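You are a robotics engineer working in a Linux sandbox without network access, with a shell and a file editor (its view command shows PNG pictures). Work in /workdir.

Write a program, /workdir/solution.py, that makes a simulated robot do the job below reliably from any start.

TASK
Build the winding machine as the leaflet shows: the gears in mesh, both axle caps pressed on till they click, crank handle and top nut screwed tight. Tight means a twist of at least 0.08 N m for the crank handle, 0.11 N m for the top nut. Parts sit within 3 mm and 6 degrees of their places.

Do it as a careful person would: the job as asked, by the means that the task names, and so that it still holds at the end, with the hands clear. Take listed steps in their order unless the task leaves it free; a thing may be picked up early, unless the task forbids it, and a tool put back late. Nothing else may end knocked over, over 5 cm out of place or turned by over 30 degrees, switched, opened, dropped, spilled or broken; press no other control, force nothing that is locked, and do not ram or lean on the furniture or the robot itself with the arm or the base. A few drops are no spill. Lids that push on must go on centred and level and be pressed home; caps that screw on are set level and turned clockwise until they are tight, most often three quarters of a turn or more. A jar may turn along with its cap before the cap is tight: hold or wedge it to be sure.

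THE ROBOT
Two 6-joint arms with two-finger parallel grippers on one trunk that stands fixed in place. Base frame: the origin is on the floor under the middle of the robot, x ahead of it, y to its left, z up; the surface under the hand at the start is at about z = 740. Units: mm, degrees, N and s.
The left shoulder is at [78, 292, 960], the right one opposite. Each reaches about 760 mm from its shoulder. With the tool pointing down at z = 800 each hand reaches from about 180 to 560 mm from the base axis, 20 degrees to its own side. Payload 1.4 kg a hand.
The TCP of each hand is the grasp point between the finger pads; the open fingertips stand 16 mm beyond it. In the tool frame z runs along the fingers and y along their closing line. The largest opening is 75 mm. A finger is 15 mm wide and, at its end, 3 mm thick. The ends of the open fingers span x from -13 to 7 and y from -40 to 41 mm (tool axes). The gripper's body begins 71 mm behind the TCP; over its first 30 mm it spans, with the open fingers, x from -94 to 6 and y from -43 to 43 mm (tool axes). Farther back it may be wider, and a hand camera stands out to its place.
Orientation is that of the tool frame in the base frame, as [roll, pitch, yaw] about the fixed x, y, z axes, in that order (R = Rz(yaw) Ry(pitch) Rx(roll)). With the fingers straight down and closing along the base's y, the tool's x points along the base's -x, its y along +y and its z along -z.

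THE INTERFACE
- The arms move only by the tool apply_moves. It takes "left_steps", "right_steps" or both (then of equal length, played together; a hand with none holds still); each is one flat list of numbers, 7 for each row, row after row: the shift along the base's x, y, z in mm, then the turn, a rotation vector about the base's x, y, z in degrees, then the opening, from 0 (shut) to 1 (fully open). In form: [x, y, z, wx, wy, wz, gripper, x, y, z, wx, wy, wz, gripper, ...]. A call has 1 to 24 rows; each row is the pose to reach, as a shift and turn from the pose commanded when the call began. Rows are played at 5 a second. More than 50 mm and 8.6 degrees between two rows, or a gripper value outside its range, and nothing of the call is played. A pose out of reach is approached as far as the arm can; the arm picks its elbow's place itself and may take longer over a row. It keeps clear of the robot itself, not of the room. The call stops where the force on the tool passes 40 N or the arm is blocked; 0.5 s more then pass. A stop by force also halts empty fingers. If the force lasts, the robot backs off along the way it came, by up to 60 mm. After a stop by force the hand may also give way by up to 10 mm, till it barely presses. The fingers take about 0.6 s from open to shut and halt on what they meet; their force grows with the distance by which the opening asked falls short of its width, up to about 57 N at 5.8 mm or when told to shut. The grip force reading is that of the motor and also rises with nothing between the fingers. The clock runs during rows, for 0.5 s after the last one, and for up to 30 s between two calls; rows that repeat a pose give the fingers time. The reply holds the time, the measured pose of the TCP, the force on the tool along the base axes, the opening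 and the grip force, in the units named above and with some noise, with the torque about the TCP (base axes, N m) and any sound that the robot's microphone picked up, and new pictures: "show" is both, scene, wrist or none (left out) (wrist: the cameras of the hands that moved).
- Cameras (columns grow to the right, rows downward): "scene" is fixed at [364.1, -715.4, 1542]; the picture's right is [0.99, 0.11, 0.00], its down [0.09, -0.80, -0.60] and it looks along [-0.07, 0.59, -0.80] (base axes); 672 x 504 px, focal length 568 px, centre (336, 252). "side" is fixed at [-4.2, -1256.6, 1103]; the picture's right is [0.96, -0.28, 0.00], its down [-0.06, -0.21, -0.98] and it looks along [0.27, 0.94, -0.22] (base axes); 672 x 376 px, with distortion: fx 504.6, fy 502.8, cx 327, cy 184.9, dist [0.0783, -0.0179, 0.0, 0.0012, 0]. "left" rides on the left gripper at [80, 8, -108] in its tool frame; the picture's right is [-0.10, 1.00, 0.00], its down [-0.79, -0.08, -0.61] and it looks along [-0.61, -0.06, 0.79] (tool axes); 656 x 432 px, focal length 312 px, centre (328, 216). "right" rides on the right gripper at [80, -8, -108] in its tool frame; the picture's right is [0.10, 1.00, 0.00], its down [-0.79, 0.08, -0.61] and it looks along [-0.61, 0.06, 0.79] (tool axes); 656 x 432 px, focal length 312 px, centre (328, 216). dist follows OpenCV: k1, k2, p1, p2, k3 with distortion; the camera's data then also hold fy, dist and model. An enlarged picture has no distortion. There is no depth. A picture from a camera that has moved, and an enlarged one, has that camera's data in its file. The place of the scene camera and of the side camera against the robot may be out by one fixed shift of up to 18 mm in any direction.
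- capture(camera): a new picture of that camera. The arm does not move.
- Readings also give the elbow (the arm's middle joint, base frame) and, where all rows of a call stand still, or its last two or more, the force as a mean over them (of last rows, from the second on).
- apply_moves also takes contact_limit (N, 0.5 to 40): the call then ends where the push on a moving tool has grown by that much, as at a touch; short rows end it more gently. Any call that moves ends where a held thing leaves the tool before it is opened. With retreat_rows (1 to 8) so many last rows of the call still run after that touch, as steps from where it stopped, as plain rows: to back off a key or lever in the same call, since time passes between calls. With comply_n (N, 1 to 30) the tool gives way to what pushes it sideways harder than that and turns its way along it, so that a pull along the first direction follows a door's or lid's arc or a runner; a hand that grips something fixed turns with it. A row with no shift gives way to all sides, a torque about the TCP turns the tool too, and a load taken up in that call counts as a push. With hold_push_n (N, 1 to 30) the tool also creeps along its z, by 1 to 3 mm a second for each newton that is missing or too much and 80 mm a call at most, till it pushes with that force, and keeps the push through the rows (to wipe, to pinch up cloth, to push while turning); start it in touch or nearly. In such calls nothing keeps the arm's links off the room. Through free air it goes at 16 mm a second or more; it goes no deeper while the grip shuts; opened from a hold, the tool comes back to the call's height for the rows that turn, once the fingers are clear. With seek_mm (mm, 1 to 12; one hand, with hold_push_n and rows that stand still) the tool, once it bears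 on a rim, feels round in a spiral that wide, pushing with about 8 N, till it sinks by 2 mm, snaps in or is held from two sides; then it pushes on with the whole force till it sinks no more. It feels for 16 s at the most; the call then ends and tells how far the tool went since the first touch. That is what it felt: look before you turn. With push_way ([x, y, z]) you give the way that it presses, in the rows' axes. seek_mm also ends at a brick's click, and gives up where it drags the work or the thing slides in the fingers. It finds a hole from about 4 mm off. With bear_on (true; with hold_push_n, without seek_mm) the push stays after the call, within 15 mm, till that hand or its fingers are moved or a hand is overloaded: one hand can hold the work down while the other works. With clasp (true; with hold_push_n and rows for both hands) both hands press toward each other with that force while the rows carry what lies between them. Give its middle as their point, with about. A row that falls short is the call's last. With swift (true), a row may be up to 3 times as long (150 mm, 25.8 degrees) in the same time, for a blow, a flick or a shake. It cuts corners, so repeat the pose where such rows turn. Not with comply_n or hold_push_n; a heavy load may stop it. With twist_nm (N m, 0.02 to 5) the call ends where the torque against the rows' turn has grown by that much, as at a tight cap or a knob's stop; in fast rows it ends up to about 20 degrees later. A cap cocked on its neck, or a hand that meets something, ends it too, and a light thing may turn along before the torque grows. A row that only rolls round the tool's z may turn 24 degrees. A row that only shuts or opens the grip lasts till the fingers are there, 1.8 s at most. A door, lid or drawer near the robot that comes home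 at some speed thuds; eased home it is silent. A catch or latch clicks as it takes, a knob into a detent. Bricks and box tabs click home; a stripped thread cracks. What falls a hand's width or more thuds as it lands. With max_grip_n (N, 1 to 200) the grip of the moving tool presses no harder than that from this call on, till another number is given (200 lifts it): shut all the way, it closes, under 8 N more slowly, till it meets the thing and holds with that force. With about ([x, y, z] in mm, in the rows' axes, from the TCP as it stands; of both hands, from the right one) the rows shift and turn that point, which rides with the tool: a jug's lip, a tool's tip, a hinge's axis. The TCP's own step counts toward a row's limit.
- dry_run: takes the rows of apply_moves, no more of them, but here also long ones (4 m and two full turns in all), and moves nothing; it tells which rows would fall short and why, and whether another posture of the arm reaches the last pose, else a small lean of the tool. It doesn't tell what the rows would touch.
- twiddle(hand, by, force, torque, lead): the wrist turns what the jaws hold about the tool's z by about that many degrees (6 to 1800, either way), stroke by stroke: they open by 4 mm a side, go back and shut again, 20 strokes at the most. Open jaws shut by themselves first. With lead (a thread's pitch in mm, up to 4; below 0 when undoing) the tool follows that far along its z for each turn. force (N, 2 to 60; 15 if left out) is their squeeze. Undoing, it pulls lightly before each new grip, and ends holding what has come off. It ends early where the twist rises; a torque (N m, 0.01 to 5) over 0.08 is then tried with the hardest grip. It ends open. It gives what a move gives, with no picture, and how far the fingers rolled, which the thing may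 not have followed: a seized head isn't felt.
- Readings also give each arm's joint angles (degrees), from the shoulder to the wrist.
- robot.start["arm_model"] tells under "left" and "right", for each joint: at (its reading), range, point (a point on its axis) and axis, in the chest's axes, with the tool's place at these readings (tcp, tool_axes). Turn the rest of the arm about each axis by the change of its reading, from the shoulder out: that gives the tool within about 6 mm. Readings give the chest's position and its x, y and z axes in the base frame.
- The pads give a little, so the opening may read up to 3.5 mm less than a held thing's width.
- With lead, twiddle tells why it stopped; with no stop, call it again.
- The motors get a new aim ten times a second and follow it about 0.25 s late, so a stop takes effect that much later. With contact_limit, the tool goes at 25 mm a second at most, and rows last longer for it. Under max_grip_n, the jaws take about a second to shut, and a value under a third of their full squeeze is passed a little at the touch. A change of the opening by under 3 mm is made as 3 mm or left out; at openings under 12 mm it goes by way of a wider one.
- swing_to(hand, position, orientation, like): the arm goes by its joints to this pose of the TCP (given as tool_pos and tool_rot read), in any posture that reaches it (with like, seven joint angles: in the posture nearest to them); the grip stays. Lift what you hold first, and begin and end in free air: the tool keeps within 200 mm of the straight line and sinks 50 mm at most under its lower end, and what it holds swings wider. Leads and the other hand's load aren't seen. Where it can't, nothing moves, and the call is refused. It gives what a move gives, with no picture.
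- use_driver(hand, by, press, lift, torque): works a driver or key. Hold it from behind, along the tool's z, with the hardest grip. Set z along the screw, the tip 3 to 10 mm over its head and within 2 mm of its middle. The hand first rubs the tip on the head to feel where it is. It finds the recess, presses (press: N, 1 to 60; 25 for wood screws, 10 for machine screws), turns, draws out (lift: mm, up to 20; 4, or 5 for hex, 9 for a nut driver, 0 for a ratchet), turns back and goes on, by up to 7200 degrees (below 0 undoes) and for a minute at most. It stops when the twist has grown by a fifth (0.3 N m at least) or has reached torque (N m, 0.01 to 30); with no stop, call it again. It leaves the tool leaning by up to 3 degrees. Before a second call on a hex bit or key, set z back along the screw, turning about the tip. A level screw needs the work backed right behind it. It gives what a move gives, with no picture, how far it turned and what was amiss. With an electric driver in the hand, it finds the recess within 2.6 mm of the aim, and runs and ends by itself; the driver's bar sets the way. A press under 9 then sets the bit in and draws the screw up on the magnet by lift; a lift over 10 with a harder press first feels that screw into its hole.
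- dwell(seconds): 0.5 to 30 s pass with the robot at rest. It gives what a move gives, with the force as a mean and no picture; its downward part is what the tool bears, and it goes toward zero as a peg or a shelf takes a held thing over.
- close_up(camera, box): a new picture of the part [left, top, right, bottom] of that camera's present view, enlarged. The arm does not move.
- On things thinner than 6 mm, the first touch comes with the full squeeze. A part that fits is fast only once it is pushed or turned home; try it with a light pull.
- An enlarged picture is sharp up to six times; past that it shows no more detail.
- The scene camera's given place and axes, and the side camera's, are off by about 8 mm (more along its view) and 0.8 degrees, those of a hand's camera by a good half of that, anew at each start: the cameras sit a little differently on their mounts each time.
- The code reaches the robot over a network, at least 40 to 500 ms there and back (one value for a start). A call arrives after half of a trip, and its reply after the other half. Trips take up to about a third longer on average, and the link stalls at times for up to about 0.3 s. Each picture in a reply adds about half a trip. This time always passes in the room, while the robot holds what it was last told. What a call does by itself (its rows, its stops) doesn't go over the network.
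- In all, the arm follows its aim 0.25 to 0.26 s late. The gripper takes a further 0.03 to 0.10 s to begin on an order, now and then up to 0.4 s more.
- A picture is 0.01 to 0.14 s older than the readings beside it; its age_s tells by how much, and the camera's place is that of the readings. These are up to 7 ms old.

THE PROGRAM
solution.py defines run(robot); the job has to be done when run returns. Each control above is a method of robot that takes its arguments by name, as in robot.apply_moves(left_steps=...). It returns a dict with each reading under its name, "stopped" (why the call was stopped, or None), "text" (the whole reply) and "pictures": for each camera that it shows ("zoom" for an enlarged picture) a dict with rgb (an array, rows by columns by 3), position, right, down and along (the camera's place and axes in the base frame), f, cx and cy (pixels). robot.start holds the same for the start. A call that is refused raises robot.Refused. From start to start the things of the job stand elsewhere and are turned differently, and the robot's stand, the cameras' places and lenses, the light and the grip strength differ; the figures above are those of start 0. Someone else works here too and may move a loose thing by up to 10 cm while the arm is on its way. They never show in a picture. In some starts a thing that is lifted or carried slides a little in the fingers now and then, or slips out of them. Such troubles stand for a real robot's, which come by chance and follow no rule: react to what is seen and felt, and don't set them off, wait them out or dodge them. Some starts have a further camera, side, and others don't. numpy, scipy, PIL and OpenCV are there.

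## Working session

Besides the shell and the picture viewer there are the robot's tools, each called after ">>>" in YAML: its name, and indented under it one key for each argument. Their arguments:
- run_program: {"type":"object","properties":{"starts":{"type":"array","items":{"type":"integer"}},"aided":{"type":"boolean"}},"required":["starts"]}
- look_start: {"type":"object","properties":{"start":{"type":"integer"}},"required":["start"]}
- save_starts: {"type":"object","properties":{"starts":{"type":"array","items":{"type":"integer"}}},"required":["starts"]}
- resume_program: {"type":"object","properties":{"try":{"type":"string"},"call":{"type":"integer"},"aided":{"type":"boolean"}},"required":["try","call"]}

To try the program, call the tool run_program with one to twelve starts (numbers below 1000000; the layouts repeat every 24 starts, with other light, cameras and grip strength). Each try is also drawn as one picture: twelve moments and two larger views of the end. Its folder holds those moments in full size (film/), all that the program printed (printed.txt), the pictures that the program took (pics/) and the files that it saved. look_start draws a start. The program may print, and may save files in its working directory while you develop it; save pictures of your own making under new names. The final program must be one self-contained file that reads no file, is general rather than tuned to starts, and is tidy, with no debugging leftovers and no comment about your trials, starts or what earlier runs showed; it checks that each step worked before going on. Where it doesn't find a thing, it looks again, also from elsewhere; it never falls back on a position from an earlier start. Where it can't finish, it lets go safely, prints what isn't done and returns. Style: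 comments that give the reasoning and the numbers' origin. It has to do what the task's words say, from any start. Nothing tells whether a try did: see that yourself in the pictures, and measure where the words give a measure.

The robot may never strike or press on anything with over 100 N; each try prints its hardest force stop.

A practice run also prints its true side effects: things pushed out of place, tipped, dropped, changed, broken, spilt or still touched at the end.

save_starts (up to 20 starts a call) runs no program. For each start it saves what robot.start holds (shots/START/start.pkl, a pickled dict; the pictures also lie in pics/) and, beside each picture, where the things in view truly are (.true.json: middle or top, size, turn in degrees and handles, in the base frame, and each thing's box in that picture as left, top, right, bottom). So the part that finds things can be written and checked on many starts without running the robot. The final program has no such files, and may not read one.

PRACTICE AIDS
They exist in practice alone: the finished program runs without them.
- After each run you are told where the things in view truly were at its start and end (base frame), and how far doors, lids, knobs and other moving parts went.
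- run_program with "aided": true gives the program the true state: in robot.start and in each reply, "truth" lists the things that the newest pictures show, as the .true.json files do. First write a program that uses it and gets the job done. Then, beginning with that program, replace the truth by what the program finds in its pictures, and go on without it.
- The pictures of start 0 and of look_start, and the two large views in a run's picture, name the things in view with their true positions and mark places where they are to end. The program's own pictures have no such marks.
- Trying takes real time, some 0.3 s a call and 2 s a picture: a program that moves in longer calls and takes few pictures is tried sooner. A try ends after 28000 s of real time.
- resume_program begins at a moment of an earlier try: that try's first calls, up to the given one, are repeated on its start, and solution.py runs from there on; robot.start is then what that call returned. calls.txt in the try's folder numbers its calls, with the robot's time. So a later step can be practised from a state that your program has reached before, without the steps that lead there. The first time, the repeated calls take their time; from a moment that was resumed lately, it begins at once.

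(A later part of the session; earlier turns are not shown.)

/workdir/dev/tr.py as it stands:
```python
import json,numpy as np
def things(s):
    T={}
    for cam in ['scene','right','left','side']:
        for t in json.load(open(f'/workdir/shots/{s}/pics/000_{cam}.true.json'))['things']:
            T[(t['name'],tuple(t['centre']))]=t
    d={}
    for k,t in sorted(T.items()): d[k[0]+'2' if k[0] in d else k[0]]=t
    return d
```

View /workdir/runs/013_start0/film.png

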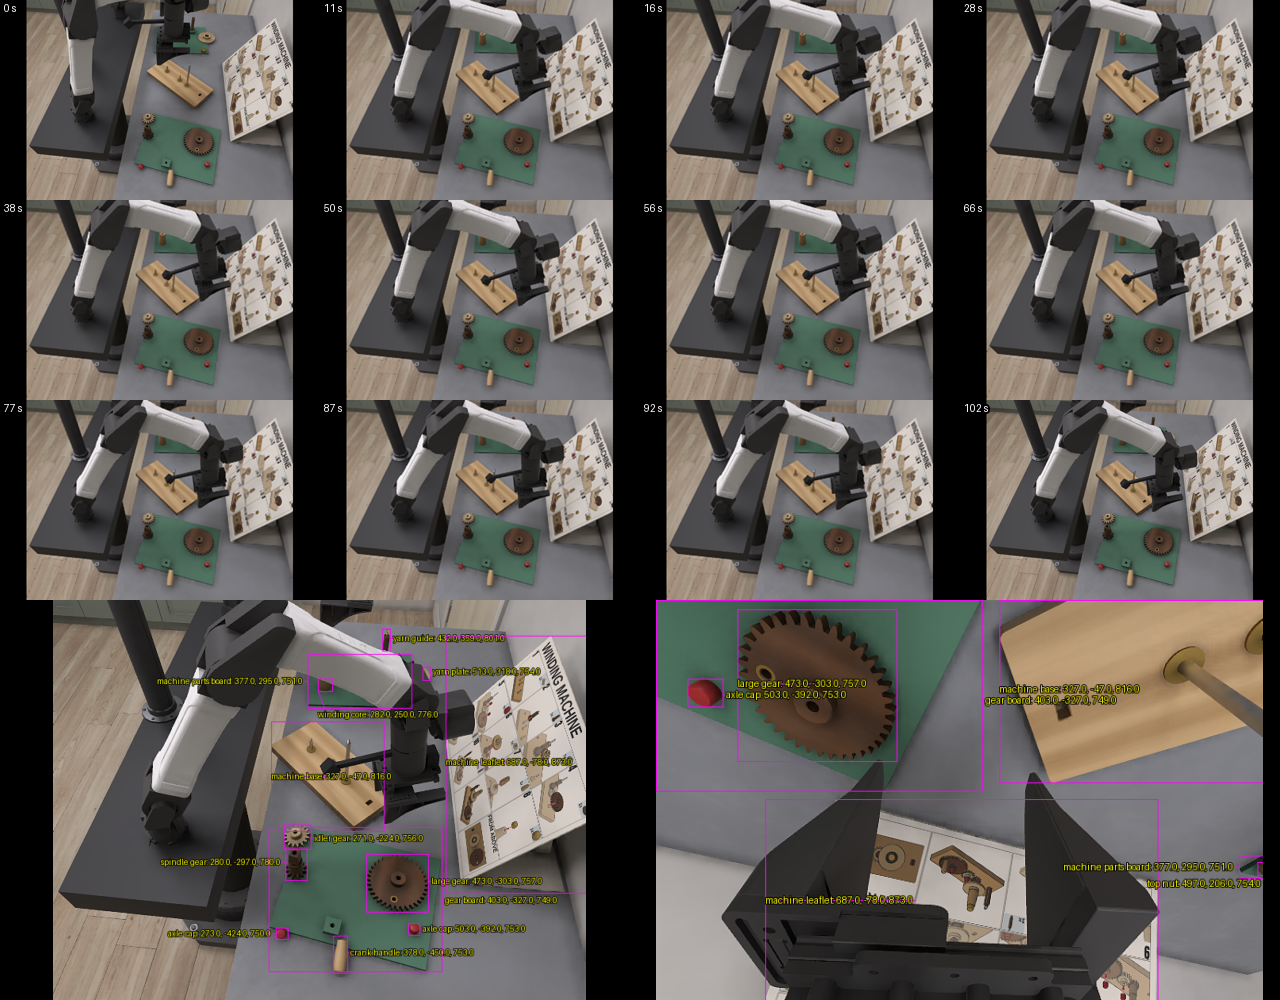

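```bash
cd /workdir; mkdir -p src; cat > src/a_math.py <<'E'
import cv2
import numpy as np
from scipy.spatial.transform import Rotation

UP = np.array([0.0, 0.0, 1.0])
TABLE = 740.0


class Trouble(Exception):
    """A step did not go as planned; the text says what was seen or felt."""


# ---------------------------------------------------------------- poses (4 x 4, mm and degrees)

def rot(v):
    return Rotation.from_rotvec(np.asarray(v, float), degrees=True).as_matrix()


def rvec(R):
    return Rotation.from_matrix(R).as_rotvec(degrees=True)


def unit(v):
    return np.asarray(v, float) / (np.linalg.norm(v) + 1e-12)


def pose(p=(0, 0, 0), R=np.eye(3)):
    T = np.eye(4)
    T[:3, :3], T[:3, 3] = R, p
    return T


def inv(T):
    return pose(-T[:3, :3].T @ T[:3, 3], T[:3, :3].T)


def apply(T, P):
    return np.asarray(P, float) @ T[:3, :3].T + T[:3, 3]


def spin(deg):
    return pose(R=rot([0, 0, deg]))


def raised(T, mm):
    return pose([0, 0, mm]) @ T


def heading(v):
    return float(np.degrees(np.arctan2(v[1], v[0])))


def wrap(deg, period=360.0):
    return (deg + period / 2) % period - period / 2


def angle(a, b):
    return float(np.degrees(np.arccos(np.clip(unit(a) @ unit(b), -1, 1))))


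def tip_onto(a, b):
    """The shortest turn that lays direction a onto b."""
    axis = np.cross(a, b)
    return rot(unit(axis if axis.any() else np.cross(a, [1, 0.3, 0])) * angle(a, b))


def nudge(T, x, pivot):
    """T shifted by x[:3] and turned by x[3:] about the pivot."""
    R = rot(x[3:])
    return pose(pivot - R @ pivot + x[:3], R) @ T


def gap6(T, T0, point=(0, 0, 0)):
    """The nudge that takes T0 to T, told at a point of their own frame."""
    return np.r_[apply(T, point) - apply(T0, point), rvec(T[:3, :3] @ T0[:3, :3].T)]


def between(A, B, t):
    return nudge(A, gap6(B, A) * t, A[:3, 3])


def spread(mm, deg):
    return np.diag(np.r_[np.broadcast_to(mm, 3), np.broadcast_to(deg, 3)].astype(float) ** 2)


# ---------------------------------------------------------------- the arms' geometry

SIDE = {"left": 1.0, "right": -1.0}
# Joint ranges from arm_model; the elbow is kept 25 degrees short of straight, where it loses control.
LOW = np.array([-148.0, -88, 25, -88, 2, -118])
HIGH = np.array([173.0, 118, 175, 88, 178, 118])
UPPER_ARM, FOREARM, FOREARM_BEND = 264.0, np.hypot(245, 60), np.arctan2(60, 245)


def tool(p, yaw=0.0, lean=0.0):
    """Fingers down, closing level. Yaw 0 has the camera on the robot's side; a positive lean
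    points the fingers away from the camera."""
    return pose(p, rot([0, 0, yaw]) @ rot([0, -lean, 0]) @ np.diag([-1.0, 1, -1]))


def links(hand, q):
    """The tool's pose, and a point on each joint's axis and its direction. The numbers are those
    of arm_model with all joints turned back to zero."""
    s = SIDE[hand]
    points = np.array([[60, 0, 960], [80, 0, 960], [80, 0, 1224], [20, 0, 1469], [20, 0, 1543],
                       [20, 0, 1543]]) + [0, 300 * s, 0]
    axes = np.array([[0, 0, -s], [0, 1, 0], [0, 1, 0], [0, 1, 0], [-s, 0, 0], [0, 1, 0]])
    M = np.eye(4)
    for i, R in enumerate(rot(axes * np.asarray(q)[:, None])):
        step = pose(points[i] - R @ points[i], R)
        points[i], axes[i] = apply(M, points[i]), M[:3, :3] @ axes[i]
        M = M @ step
    return M @ pose([64, 133.7 * s, 1543], np.array([[1, 0, 0], [0, 0, -s], [0, s, 0]])), points, axes


def fk(hand, q):
    return links(hand, q)[0]


def jacobian(hand, q, point):
    """Shift of a point that rides on the tool (mm) and turn (degrees) per degree of each joint."""
    _, points, axes = links(hand, q)
    return np.vstack([np.radians(np.cross(axes, point - points)).T, axes.T])


def ik(hand, T):
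    """Joint angles with the elbow up, for one pose or a stack. Out of reach, the elbow reads straight."""
    s = SIDE[hand]
    x, z = T[..., :3, 0], T[..., :3, 2]
    wrist = T[..., :3, 3] - 44 * x - 166.3 * z - [60, 300 * s, 960]
    swing = np.arctan2(wrist[..., 1], wrist[..., 0])
    out = np.stack([np.cos(swing), np.sin(swing), 0 * swing], -1)
    pitch = (np.arctan2((z * out).sum(-1), z[..., 2]) + np.pi / 4) % (2 * np.pi) - np.pi / 4
    r = (wrist * out).sum(-1) - 20 - 74 * np.sin(pitch)
    h = wrist[..., 2] - 74 * np.cos(pitch)
    bend = np.arccos(np.clip((r * r + h * h - UPPER_ARM ** 2 - FOREARM ** 2) / (2 * UPPER_ARM * FOREARM), -1, 1))
    shoulder = np.arctan2(r, h) - np.arctan2(FOREARM * np.sin(bend), UPPER_ARM + FOREARM * np.cos(bend))
    elbow = bend + FOREARM_BEND
    flap = np.arccos(np.clip(-s * (z * np.cross(UP, out)).sum(-1), -1, 1))
    x0 = np.cos(pitch)[..., None] * out - np.sin(pitch)[..., None] * UP
    roll = -s * np.arctan2((np.cross(x0, x) * z).sum(-1), (x0 * x).sum(-1))
    return np.degrees(np.stack([-s * swing, shoulder, elbow, pitch - shoulder - elbow, flap, roll], -1))


def leeway(hand, T):
    """Degrees left to the nearest joint's end; below zero the pose is out of reach."""
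    q = ik(hand, T)
    return np.minimum(q - LOW, HIGH - q).min(-1)


def hand_distance(P, gap):
    """Distance of points (tool frame) from the fingers, the rail, the motor and the camera on its
    stalk. The outline comes from the task's figures and from pictures of one hand by the other."""
    x, y, z = P[..., 0], np.abs(P[..., 1]), P[..., 2]
    back = np.interp(z, [-50, -39, -21, 1.6, 15], [-95, -66, -42, -16, -5])
    thick = np.interp(z, [-50, -40, -13, 15], [22, 17.5, 7.3, 3])

    def box(*d):
        d = np.stack(d)
        return np.linalg.norm(np.maximum(d, 0), axis=0) + np.minimum(d.max(0), 0)

    return np.minimum.reduce([
        box(np.maximum(x - 7, 0.65 * (back - x)), np.maximum(gap / 2 - y, y - gap / 2 - thick),
            np.maximum(z - 15.5, -62 - z)),
        box(np.abs(x + 44) - 51, y - 50, np.abs(z + 72) - 13),
        box(np.hypot(x + 44, y) - 29, np.abs(z + 140) - 60),
        box(np.abs(x + 82) - 13, y - 16, np.abs(z + 95) - 12),
        box(np.abs(x - 30) - 50, y - 12, np.abs(z + 118) - 5),
        np.sqrt((x - 87) ** 2 + np.maximum(y - 8, 0) ** 2 + (z + 117) ** 2) - 17])
E
cat > t.py <<'E'
import sys;sys.path.insert(0,'dev');sys.path.insert(0,'src')
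from a_math import *
import kin
from tr import things
T=tool([400,-200,800],20,15);print(ik('right',T),kin.ik('right',T),np.abs(fk('right',ik('right',T))-T).max())
def cyl(x,r,z0,z1,y=0):
    a=np.linspace(0,2*np.pi,max(6,int(r*1.3)),endpoint=False);zs=np.linspace(z0,z1,max(2,int((z1-z0)/6)))
    P=[[x+r*np.cos(t),y+r*np.sin(t),z] for t in a for z in zs]
    for rr in np.arange(r-8,0,-8): P+=[[x+rr*np.cos(t),y+rr*np.sin(t),z1] for t in a]
    return np.array(P)
H=21;tall=cyl(-46,4,H,H+130);spn=np.vstack([cyl(-46,13,H,H+70),cyl(-46,21,H,H+12)])
gears=np.vstack([cyl(75,57,H,H+12),cyl(-3.5,27,H,H+12)])
hubs=np.vstack([cyl(75,14,H,H+38),cyl(-3.5,12,H,H+38)])
full=np.vstack([cyl(-46,45,H+44,H+50),cyl(-46,20,H+50,H+120),cyl(-46,13,H+120,H+137)])
ops={'spin':(-46,H+2+64,17,tall[tall[:,2]>H+75],66),'idl':(-3.5,H+26,24,np.vstack([tall,spn]),14),'lrg':(75,H+26,28,np.vstack([tall,spn]),14),
 'cap1':(-3.5,H+24+17,18,np.vstack([tall,spn]),12),'cap2':(75,H+41,18,np.vstack([tall,spn]),12),'plate':(-46,H+44+19,38,tall,88),'core':(-46,H+112,32,tall[:1],72),'nut':(-46,H+136,26,tall[:1],12),'guide':(-120,H+72,14,full,20)}
Y=np.arange(-180,180,10);Ls=np.arange(-30,61,5)
for s in range(20):
    t=things(s)['machine base'];B=pose([*t['centre'][:2],740],rot([0,0,t['yaw']]));out=''
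    for n,(x,z,w,obs,up) in ops.items():
        p=apply(B,[x,0,z]);O=apply(B,obs);out+=f' {n}'
        for h in ('right','left'):
            ok=[]
            ys=Y if n!='guide' else t['yaw']+np.arange(4)*90
            C=[(y,l) for y in ys for l in Ls if l<=42 or n in('nut','core','guide')];Ts=np.array([tool(p,y,l) for y,l in C])
            m=np.minimum(leeway(h,Ts),leeway(h,pose([0,0,up+10])@Ts))
            for (y,l),T,mm in zip(C,Ts,m):
                if mm>5 and hand_distance(apply(inv(T),O),w+6).min()>3: ok.append(l)
            out+=' '+(f'{min(ok,key=abs):2d}' if ok else '--')
    print(f'{s:2d}',out)
E
python3 t.py
```

```text
[ 16.38402546  25.83605996 115.58187463  23.61058555  89.06469652
  -3.49307363] [ 16.38402546  25.83605996 115.58187463  23.61058555  89.06469652
  -3.49307363] 4.547473508864641e-13
 0  spin -15 -15 idl  0 -20 lrg  0  0 cap1  0  0 cap2  0  0 plate -15 -15 core  0 -15 nut  0 -5 guide  0 25
 1  spin -15 -15 idl -5  0 lrg -15  0 cap1 -5  0 cap2 -15  0 plate -20 -15 core -30 -15 nut -20 -5 guide 25 30
 2  spin -15 -15 idl  0 -25 lrg  0 35 cap1  0 -20 cap2  0 35 plate -15 -15 core -20 -20 nut -10 -15 guide 20  0
 3  spin -15 -15 idl  0 15 lrg  0 30 cap1  0  0 cap2  0 30 plate -15 -15 core  0 -15 nut  0 -5 guide  0  0
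 4  spin -15 -15 idl  0  0 lrg  0 -15 cap1  0  0 cap2  0 -15 plate -15 -15 core  0 -10 nut  0 -5 guide  0  0
 5  spin -15 -15 idl  0  0 lrg -5  0 cap1  0  0 cap2 -5  0 plate -15 -15 core -10  0 nut  0  0 guide  0  0
 6  spin -15 35 idl  0 -25 lrg  0 -10 cap1  0 -25 cap2  0 -10 plate -15 40 core  0 40 nut  0 35 guide  0 45
 7  spin -15 -15 idl  0 -- lrg  0 30 cap1  0 -15 cap2  0 35 plate -15 -15 core  0 -25 nut  0 -15 guide 10  0
 8  spin -15 -15 idl  0 15 lrg  0 30 cap1  0  0 cap2  0 30 plate -15 -15 core  0 -15 nut  0 -5 guide  0  0
 9  spin -15 -15 idl  0  0 lrg  0  0 cap1  0  0 cap2  0  0 plate -15 -20 core  0 30 nut  0 -20 guide  5 35
10  spin -15 -- idl  0 40 lrg  0 -20 cap1  0 40 cap2  0 -20 plate -20 -- core -25 55 nut -15 50 guide 35 --
11  spin -15 -15 idl  0  0 lrg  0  0 cap1  0  0 cap2  0  0 plate -15 -15 core  0 -15 nut  0 -5 guide  0 20
12  spin 40 -15 idl -25  0 lrg  0  0 cap1 -20  0 cap2  0  0 plate 40 -20 core 45 -25 nut 40 -15 guide -- 35
13  spin -15 -15 idl  0  0 lrg  0  0 cap1  0  0 cap2  0  0 plate -15 -15 core  0  0 nut  0  0 guide  0  0
14  spin -15 -15 idl  0  0 lrg  0 -15 cap1  0  0 cap2  0 -15 plate -15 -15 core -10  0 nut  0  0 guide  0  0
15  spin -15 -15 idl  0 15 lrg -20 30 cap1  0 -5 cap2 -20 30 plate -15 -15 core -5 -10 nut  0 -5 guide  0  0
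16  spin -15 -20 idl  0  0 lrg  0  0 cap1  0  0 cap2  0  0 plate -15 -25 core  0 30 nut  0 -25 guide  0 30
17  spin -15 -15 idl  0  0 lrg  0  0 cap1  0  0 cap2  0  0 plate -15 -15 core  0 -10 nut  0 -5 guide  0 20
18  spin -15 -15 idl  0  0 lrg  0  0 cap1  0  0 cap2  0  0 plate -15 -15 core -10  0 nut -5  0 guide 25  0
19  spin -15 -15 idl  0  0 lrg  0  0 cap1  0  0 cap2  0  0 plate -15 -15 core -10 -15 nut  0 -10 guide -10 30
```

```bash
cd /workdir; cat > src/b_shape.py <<'E'
from a_math import *

# ---------------------------------------------------------------- solids and their visible edges


class Lathe:
    """A round solid, or a hole, from its (radius, height) profile; smooth lists rings without a crease."""

    def __init__(self, profile, at=(0, 0), hole=False, smooth=()):
        self.r, self.z = np.array(profile, float).T
        self.z = self.z + 1e-6 * np.arange(len(self.z))
        self.at, self.hole, self.smooth = np.array([*at, 0.0]), hole, smooth

    def inside(self, P, m):
        r, z = np.hypot(P[..., 0] - self.at[0], P[..., 1] - self.at[1]), P[..., 2]
        pick = np.minimum if m > 0 else np.maximum
        wall = pick(np.interp(z - m, self.z, self.r), np.interp(z + m, self.z, self.r))
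        return (r < wall - m) & (z > self.z[0] + m) & (z < self.z[-1] - m)

    def edges(self, eye, step):
        for i, (r, z) in enumerate(zip(self.r, self.z)):
            if i not in self.smooth:
                a = np.linspace(0, 2 * np.pi, int(np.clip(2 * np.pi * r / step, 16, 120)), endpoint=False)
                yield np.c_[r * np.cos(a), r * np.sin(a), z + 0 * a] + self.at, np.c_[-np.sin(a), np.cos(a), 0 * a]
        e = eye - self.at
        for r, z, dr, h in zip(self.r, self.z, np.diff(self.r), np.diff(self.z)):
            if h < max(1.4, 0.8 * step) or self.hole:
                continue
            # The outline of a cone is where the eye lies in its tangent plane.
            c = (r + dr / h * (e[2] - z)) / (np.hypot(e[0], e[1]) + 1e-6)
            if abs(c) < 0.97:
                n = int(np.clip(h / step, 1, 40))
                for a in np.arctan2(e[1], e[0]) + np.arccos(c) * np.array([1, -1]):
                    out = np.array([np.cos(a), np.sin(a), 0])
                    line = out * dr + UP * h
                    yield (self.at + out * r + UP * z + (np.arange(n)[:, None] + 0.5) / n * line,
                           np.tile(unit(line), (n, 1)))


class Prism:
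    """An upright solid, or a hole, whose outline is star-shaped about its middle."""

    def __init__(self, outline, z0, z1, at=(0, 0), hole=False, rims=(0, 1), posts=True):
        self.outline, self.z, self.at = np.array(outline, float), (z0, z1), np.array([*at, 0.0])
        self.hole, self.rims, self.posts = hole, rims, posts
        t = np.linspace(0, 1, 200, endpoint=False)[None, :, None]
        p = (self.outline[:, None] * (1 - t) + np.roll(self.outline, -1, 0)[:, None] * t).reshape(-1, 2)
        self.wall = np.interp(np.linspace(-np.pi, np.pi, 5761), np.arctan2(p[:, 1], p[:, 0]), np.hypot(*p.T),
                              period=2 * np.pi)

    def inside(self, P, m):
        x, y, z = P[..., 0] - self.at[0], P[..., 1] - self.at[1], P[..., 2]
        wall = self.wall[np.rint((np.arctan2(y, x) / np.pi + 1) * 2880).astype(int)]
        return (np.hypot(x, y) < wall - 2 * m) & (z > self.z[0] + m) & (z < self.z[1] - m)

    def edges(self, eye, step):
        d = np.roll(self.outline, -1, 0) - self.outline
        length = np.hypot(*d.T)
        n = np.clip(np.round(length / step), 1, 60).astype(int)
        i = np.repeat(np.arange(len(n)), n)
        t = (np.arange(len(i)) - np.repeat(np.cumsum(n) - n, n) + 0.5) / n[i]
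        for rim in self.rims:
            yield (np.c_[self.outline[i] + t[:, None] * d[i], self.z[rim] + 0 * t] + self.at,
                   np.c_[d[i] / length[i, None], 0 * t])
        if self.posts:
            k = int(np.clip((self.z[1] - self.z[0]) / step, 1, 30))
            z = self.z[0] + (np.arange(k) + 0.5) / k * (self.z[1] - self.z[0])
            P = np.c_[np.repeat(self.outline, k, 0), np.tile(z, len(d))] + self.at
            yield P, np.tile(UP, (len(P), 1))


class Eyelet:
    """A wire ring that stands in the y-z plane."""
    hole = False

    def __init__(self, height, radius, wire):
        self.mid, self.radius, self.wire = UP * height, radius, wire

    def inside(self, P, m):
        return np.hypot(np.hypot(P[..., 1], P[..., 2] - self.mid[2]) - self.radius, P[..., 0]) < self.wire - m

    def edges(self, eye, step):
        a = np.linspace(0, 2 * np.pi, int(np.clip(2 * np.pi * self.radius / step, 12, 60)), endpoint=False)
        P = self.mid + self.radius * np.c_[0 * a, np.cos(a), np.sin(a)]
        along = np.c_[0 * a, -np.sin(a), np.cos(a)]
        side = np.cross(along, eye - P)
        side *= self.wire / (np.linalg.norm(side, axis=1)[:, None] + 1e-9)
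        yield P + side, along
        yield P - side, along


def sight_lines(P, eye, lo, hi, steps):
    """Which lines from the points to the eye cross a box, and points along them inside it."""
    d = eye - P
    with np.errstate(divide="ignore", invalid="ignore"):
        a, b = (lo - P) / d, (hi - P) / d
    t0 = np.maximum(np.nanmax(np.minimum(a, b), 1), 0)
    t1 = np.minimum(np.nanmin(np.maximum(a, b), 1), 1)
    k = t1 > t0
    return k, P[k, None] + (t0[k, None] + (t1 - t0)[k, None] * steps)[..., None] * d[k, None]


class Shape:
    def __init__(self, *solids):
        self.solids = solids
        self.corners = np.vstack([p for s in solids for p, _ in s.edges(np.array([1e3, 0, 0]), 4)])
        self.lo, self.hi = self.corners.min(0), self.corners.max(0)
        self.mid = np.array([0, 0, (self.lo[2] + self.hi[2]) / 2])
        self.radius = np.linalg.norm(self.corners - self.mid, axis=1).max()
        self._skin = None

    def inside(self, P, m=0.12):
        out = np.all((P > self.lo - 1) & (P < self.hi + 1), -1)
        Q = P[out]
        hit = np.zeros(len(Q), bool)
        for s in self.solids:
            hit = hit & ~s.inside(Q, -m) if s.hole else hit | s.inside(Q, m)
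        out[out] = hit
        return out

    def skin(self):
        """Points a few millimetres apart all over it, for telling how near the hand comes."""
        if self._skin is None:
            step = float(np.clip(self.radius / 10, 3, 7))
            grid = np.stack(np.meshgrid(*[np.linspace(a, b, int((b - a) / step) + 2) for a, b in
                                          zip(self.lo, self.hi)]), -1).reshape(-1, 3)
            grid = grid[self.inside(grid, -0.3)]
            bare = ~(self.inside(grid + UP * step) & self.inside(grid - UP * step))
            sides = [p for s in self.solids for eye in ([1e3, 0, 0], [0, 1e3, 0])
                     for p, _ in s.edges(np.array(eye), step)]
            P = np.vstack([grid[bare]] + sides)
            self._skin = P[np.unique(np.rint(P / step * 1.5), axis=0, return_index=True)[1]]
        return self._skin

    def hides(self, P, eye):
        k, Q = sight_lines(P, eye, self.lo, self.hi, np.linspace(0.05, 1, 28) ** 1.8)
        k[k] = self.inside(Q).any(1)
        return k

    def edges(self, eye, step):
        P, V = map(np.vstack, zip(*[e for s in self.solids for e in s.edges(eye, step)]))
        seen = ~self.hides(P, eye)
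        return P[seen], V[seen]


class Fingers:
    """The fingers as their own camera sees them: a chain of edges in the tool frame, for a shut hand."""
    chain = np.array([(7.18, 17.53, -40), (6.27, 7.28, -13.31), (5.78, 2.73, 14.13), (5.78, 0, 14.13),
                      (1.27, 0, 14.17), (-4.94, 0, 14.04), (-16.07, 0, 1.6), (-46.15, 0, -45)])
    mid, radius = np.zeros(3), 60.0

    def __init__(self):
        self.gap = 75.0

    def hides(self, P, eye):
        k, Q = sight_lines(P, eye, np.array([-100, -65, -85]), np.array([10, 65, 18]), np.linspace(0.01, 1, 40) ** 1.5)
        k[k] = (hand_distance(Q, self.gap) < 0.8).any(1)
        return k

    def edges(self, eye, step):
        P, V = [], []
        for side in (1, -1):
            chain = (self.chain + [0, self.gap / 2, 0]) * [1, side, 1]
            for a, b in zip(chain, chain[1:]):
                t = np.linspace(0.12, 0.88, max(2, int(np.linalg.norm(b - a) / step)))[:, None]
                P.append(a + (b - a) * t)
                V.append(unit(b - a) + 0 * t)
        return np.vstack(P), np.vstack(V)


def rect(a, b):
    return [(a / 2, -b / 2), (a / 2, b / 2), (-a / 2, b / 2), (-a / 2, -b / 2)]


# ---------------------------------------------------------------- fitting a shape to a picture's edges

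class Picture:
    def __init__(self, data):
        self.rgb, self.f = data["rgb"], data["f"]
        self.centre = np.array([data["cx"], data["cy"]]) - 0.5
        self.size = np.array(self.rgb.shape[1::-1])
        self.blurred = {}

    def pixels(self, P):
        return self.centre + self.f * P[..., :2] / np.maximum(P[..., 2:], 1)

    def shows(self, P):
        u = self.pixels(P)
        return (P[:, 2] > 30) & np.all((u > 3) & (u < self.size - 4), 1)

    def smooth(self, sigma):
        """Brightness and two colour differences; wood on green differs more in colour than in brightness."""
        if sigma not in self.blurred:
            mix = np.array([[0.33, 0.34, 0.33], [1.5, -1.5, 0], [0.5, 0.5, -1]], np.float32)
            self.blurred[sigma] = cv2.transform(cv2.GaussianBlur(self.rgb.astype(np.float32), (0, 0), sigma), mix)
        return self.blurred[sigma]

    def edges_near(self, u, normal, reach):
        """The three strongest edges across each model edge: offsets in pixels, and contrasts."""
        sigma = 0.7 if reach < 7 else 1.2 if reach < 16 else 2.2
        n = np.ceil(1.5 * reach / sigma) + 1
        d = np.arange(-n, n + 1) * sigma / 1.5
        along, v = np.c_[normal[:, 1], -normal[:, 0]] * sigma * 2, 0
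        for k in (-1, 0, 1):
            g = ((u + k * along)[:, None] + d[None, :, None] * normal[:, None]).astype(np.float32)
            v = v + cv2.remap(self.smooth(sigma), g[..., 0], g[..., 1], cv2.INTER_CUBIC,
                              borderMode=cv2.BORDER_REPLICATE) / 3
        slope = np.linalg.norm(v[:, 2:] - v[:, :-2], axis=2) / (v[..., :1].mean(1) + 15)
        a, b, c = slope[:, :-2], slope[:, 1:-1], slope[:, 2:]
        peak = np.where((b > a) & (b >= c), b, 0)
        offset = d[2:-2] + sigma / 1.5 * np.clip(0.5 * (a - c) / np.minimum(a - 2 * b + c, -1e-6), -0.5, 0.5)
        best = np.argsort(-peak, 1)[:, :3]
        return np.take_along_axis(offset, best, 1), np.take_along_axis(peak, best, 1)


def visible_edges(shape, T, pic, others=(), spacing=7):
    """Edge points and their directions in the camera's frame; others are (shape, pose) that may hide them."""
    depth = max(60, apply(T, shape.mid)[2])
    P, V = shape.edges(inv(T)[:3, 3], max(0.7, spacing * depth / pic.f))
    P, V = apply(T, P), V @ T[:3, :3].T
    k = pic.shows(P)
    for other, where in others:
        back = inv(where)
        k[k] = ~other.hides(apply(back, P[k]), back[:3, 3])
    return P[k], V[k]


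def edge_slopes(pic, P, V, pivot):
    """The edges' normals in the picture, and their pixels along these per mm and degree of a nudge."""
    t = V[:, :2] - P[:, :2] * V[:, 2:] / P[:, 2:]
    normal = np.c_[-t[:, 1], t[:, 0]] / (np.linalg.norm(t, axis=1)[:, None] + 1e-9)
    g = pic.f / P[:, 2:] * np.c_[normal, -(normal * P[:, :2]).sum(1) / P[:, 2]]
    return normal, np.c_[g, np.radians(np.cross(P - pivot, g))]


def fit(shape, T, pic, expected, cov, others=(), reaches=(6, 3, 1.5, 0.8)):
    """Refines T, a pose in the camera's frame, searching ever less far (mm) for the edges.
    Gives the pose, the share of the edges that were found, its covariance and the edge points' count."""
    info = np.linalg.inv(cov)
    for mm in reaches:
        pivot = apply(T, shape.mid)
        P, V = visible_edges(shape, T, pic, others)
        if len(P) < 12:
            return T, 0.0, cov, len(P)
        normal, J = edge_slopes(pic, P, V, pivot)
        reach = float(np.clip(mm * pic.f / np.median(P[:, 2]), 2.5, 45))
        offset, contrast = pic.edges_near(pic.pixels(P), normal, reach)
        # A contrast of 0.035 is about twice the pictures' grain.
        trust = contrast ** 2 / (contrast ** 2 + 0.035 ** 2) * (1 + contrast / (contrast[:, :1] + 1e-9)) / 2
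        x, x0 = np.zeros(6), gap6(T, expected, shape.mid)
        for narrowing in (0.7, 0.5, 0.4, 0.3, 0.25, 0.2, 0.2):
            s = max(narrowing * reach, 0.6)
            w = trust * np.exp(-0.5 * ((offset - (J @ x)[:, None]) / s) ** 2)
            w = w / (w.sum(1)[:, None] + 0.15) / (2 * s) ** 2
            H = J.T @ (J * w.sum(1)[:, None]) + info
            x = np.linalg.solve(H, J.T @ (w * offset).sum(1) - info @ x0)
        T = nudge(T, x, pivot)
    miss = (offset - (J @ x)[:, None]) / max(0.9, 0.25 * reach)
    return T, float((trust * np.exp(-0.5 * miss ** 2)).max(1).mean()), np.linalg.inv(H), len(P)
E
python3 - <<'E'
import pickle,numpy as np
L=pickle.load(open('/workdir/runs/007_start11/log.pkl','rb'))
for l in L[:4]: print({k:v for k,v in l['pic'].items() if k!='rgb'},l['read']['right_tool_pos'],l['read']['right_tool_rot'],l['keys'])
S=pickle.load(open('/workdir/shots/0/start.pkl','rb'));print(S.keys())
E
```

```text
{'position': array([ 428.5, -336. ,  979.5]), 'right': array([-0.0895,  0.996 ,  0.0011]), 'down': array([0.7801, 0.0694, 0.6218]), 'along': array([ 0.6192,  0.0565, -0.7832]), 'f': 311.6, 'cx': 328.0, 'cy': 216.0, 'age_s': 0.09} [509.3, -328.7, 871.6] [179.9, 0.7, 179.6] ['stopped', 'text', 'taken', 'truth', 'pictures']
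{'position': array([ 428.4, -336.1,  979.6]), 'right': array([-0.0898,  0.996 ,  0.0012]), 'down': array([0.7806, 0.0696, 0.6211]), 'along': array([ 0.6185,  0.0567, -0.7838]), 'f': 551.9, 'cx': 335.0, 'cy': 382.6, 'age_s': 0.077} [509.3, -328.7, 871.6] [179.9, 0.7, 179.6] ['stopped', 'text', '1.77 times; it has an f, cx and cy of its own', 'truth', 'pictures']
{'position': array([ 360.3, -336.8,  867.6]), 'right': array([-0.0725,  0.9955, -0.0619]), 'down': array([0.3296, 0.0824, 0.9405]), 'along': array([ 0.9413,  0.0477, -0.3341]), 'f': 311.6, 'cx': 328.0, 'cy': 216.0, 'age_s': 0.073} [485.1, -330.8, 819.3] [-179.4, 32.8, 179.8] ['stopped', 'text', 'taken', 'truth', 'pictures']
{'position': array([ 360.4, -336.8,  867.6]), 'right': array([-0.0724,  0.9955, -0.0619]), 'down': array([0.3292, 0.0824, 0.9406]), 'along': array([ 0.9415,  0.0477, -0.3338]), 'f': 413.7, 'cx': 324.7, 'cy': 286.8, 'age_s': 0.073} [485.1, -330.8, 819.3] [-179.4, 32.8, 179.8] ['stopped', 'text', '1.33 times; it has an f, cx and cy of its own', 'truth', 'pictures']
dict_keys(['stopped', 'text', 'time_s', 'left_tool_pos', 'left_tool_rot', 'left_force', 'left_wrist_torque', 'left_finger_gap', 'left_grasp_force', 'left_joint angles', 'left_elbow', 'right_tool_pos', 'right_tool_rot', 'right_force', 'right_wrist_torque', 'right_finger_gap', 'right_grasp_force', 'right_joint angles', 'right_elbow', 'chest position', 'chest axes', 'pictures', 'arm_model'])
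```

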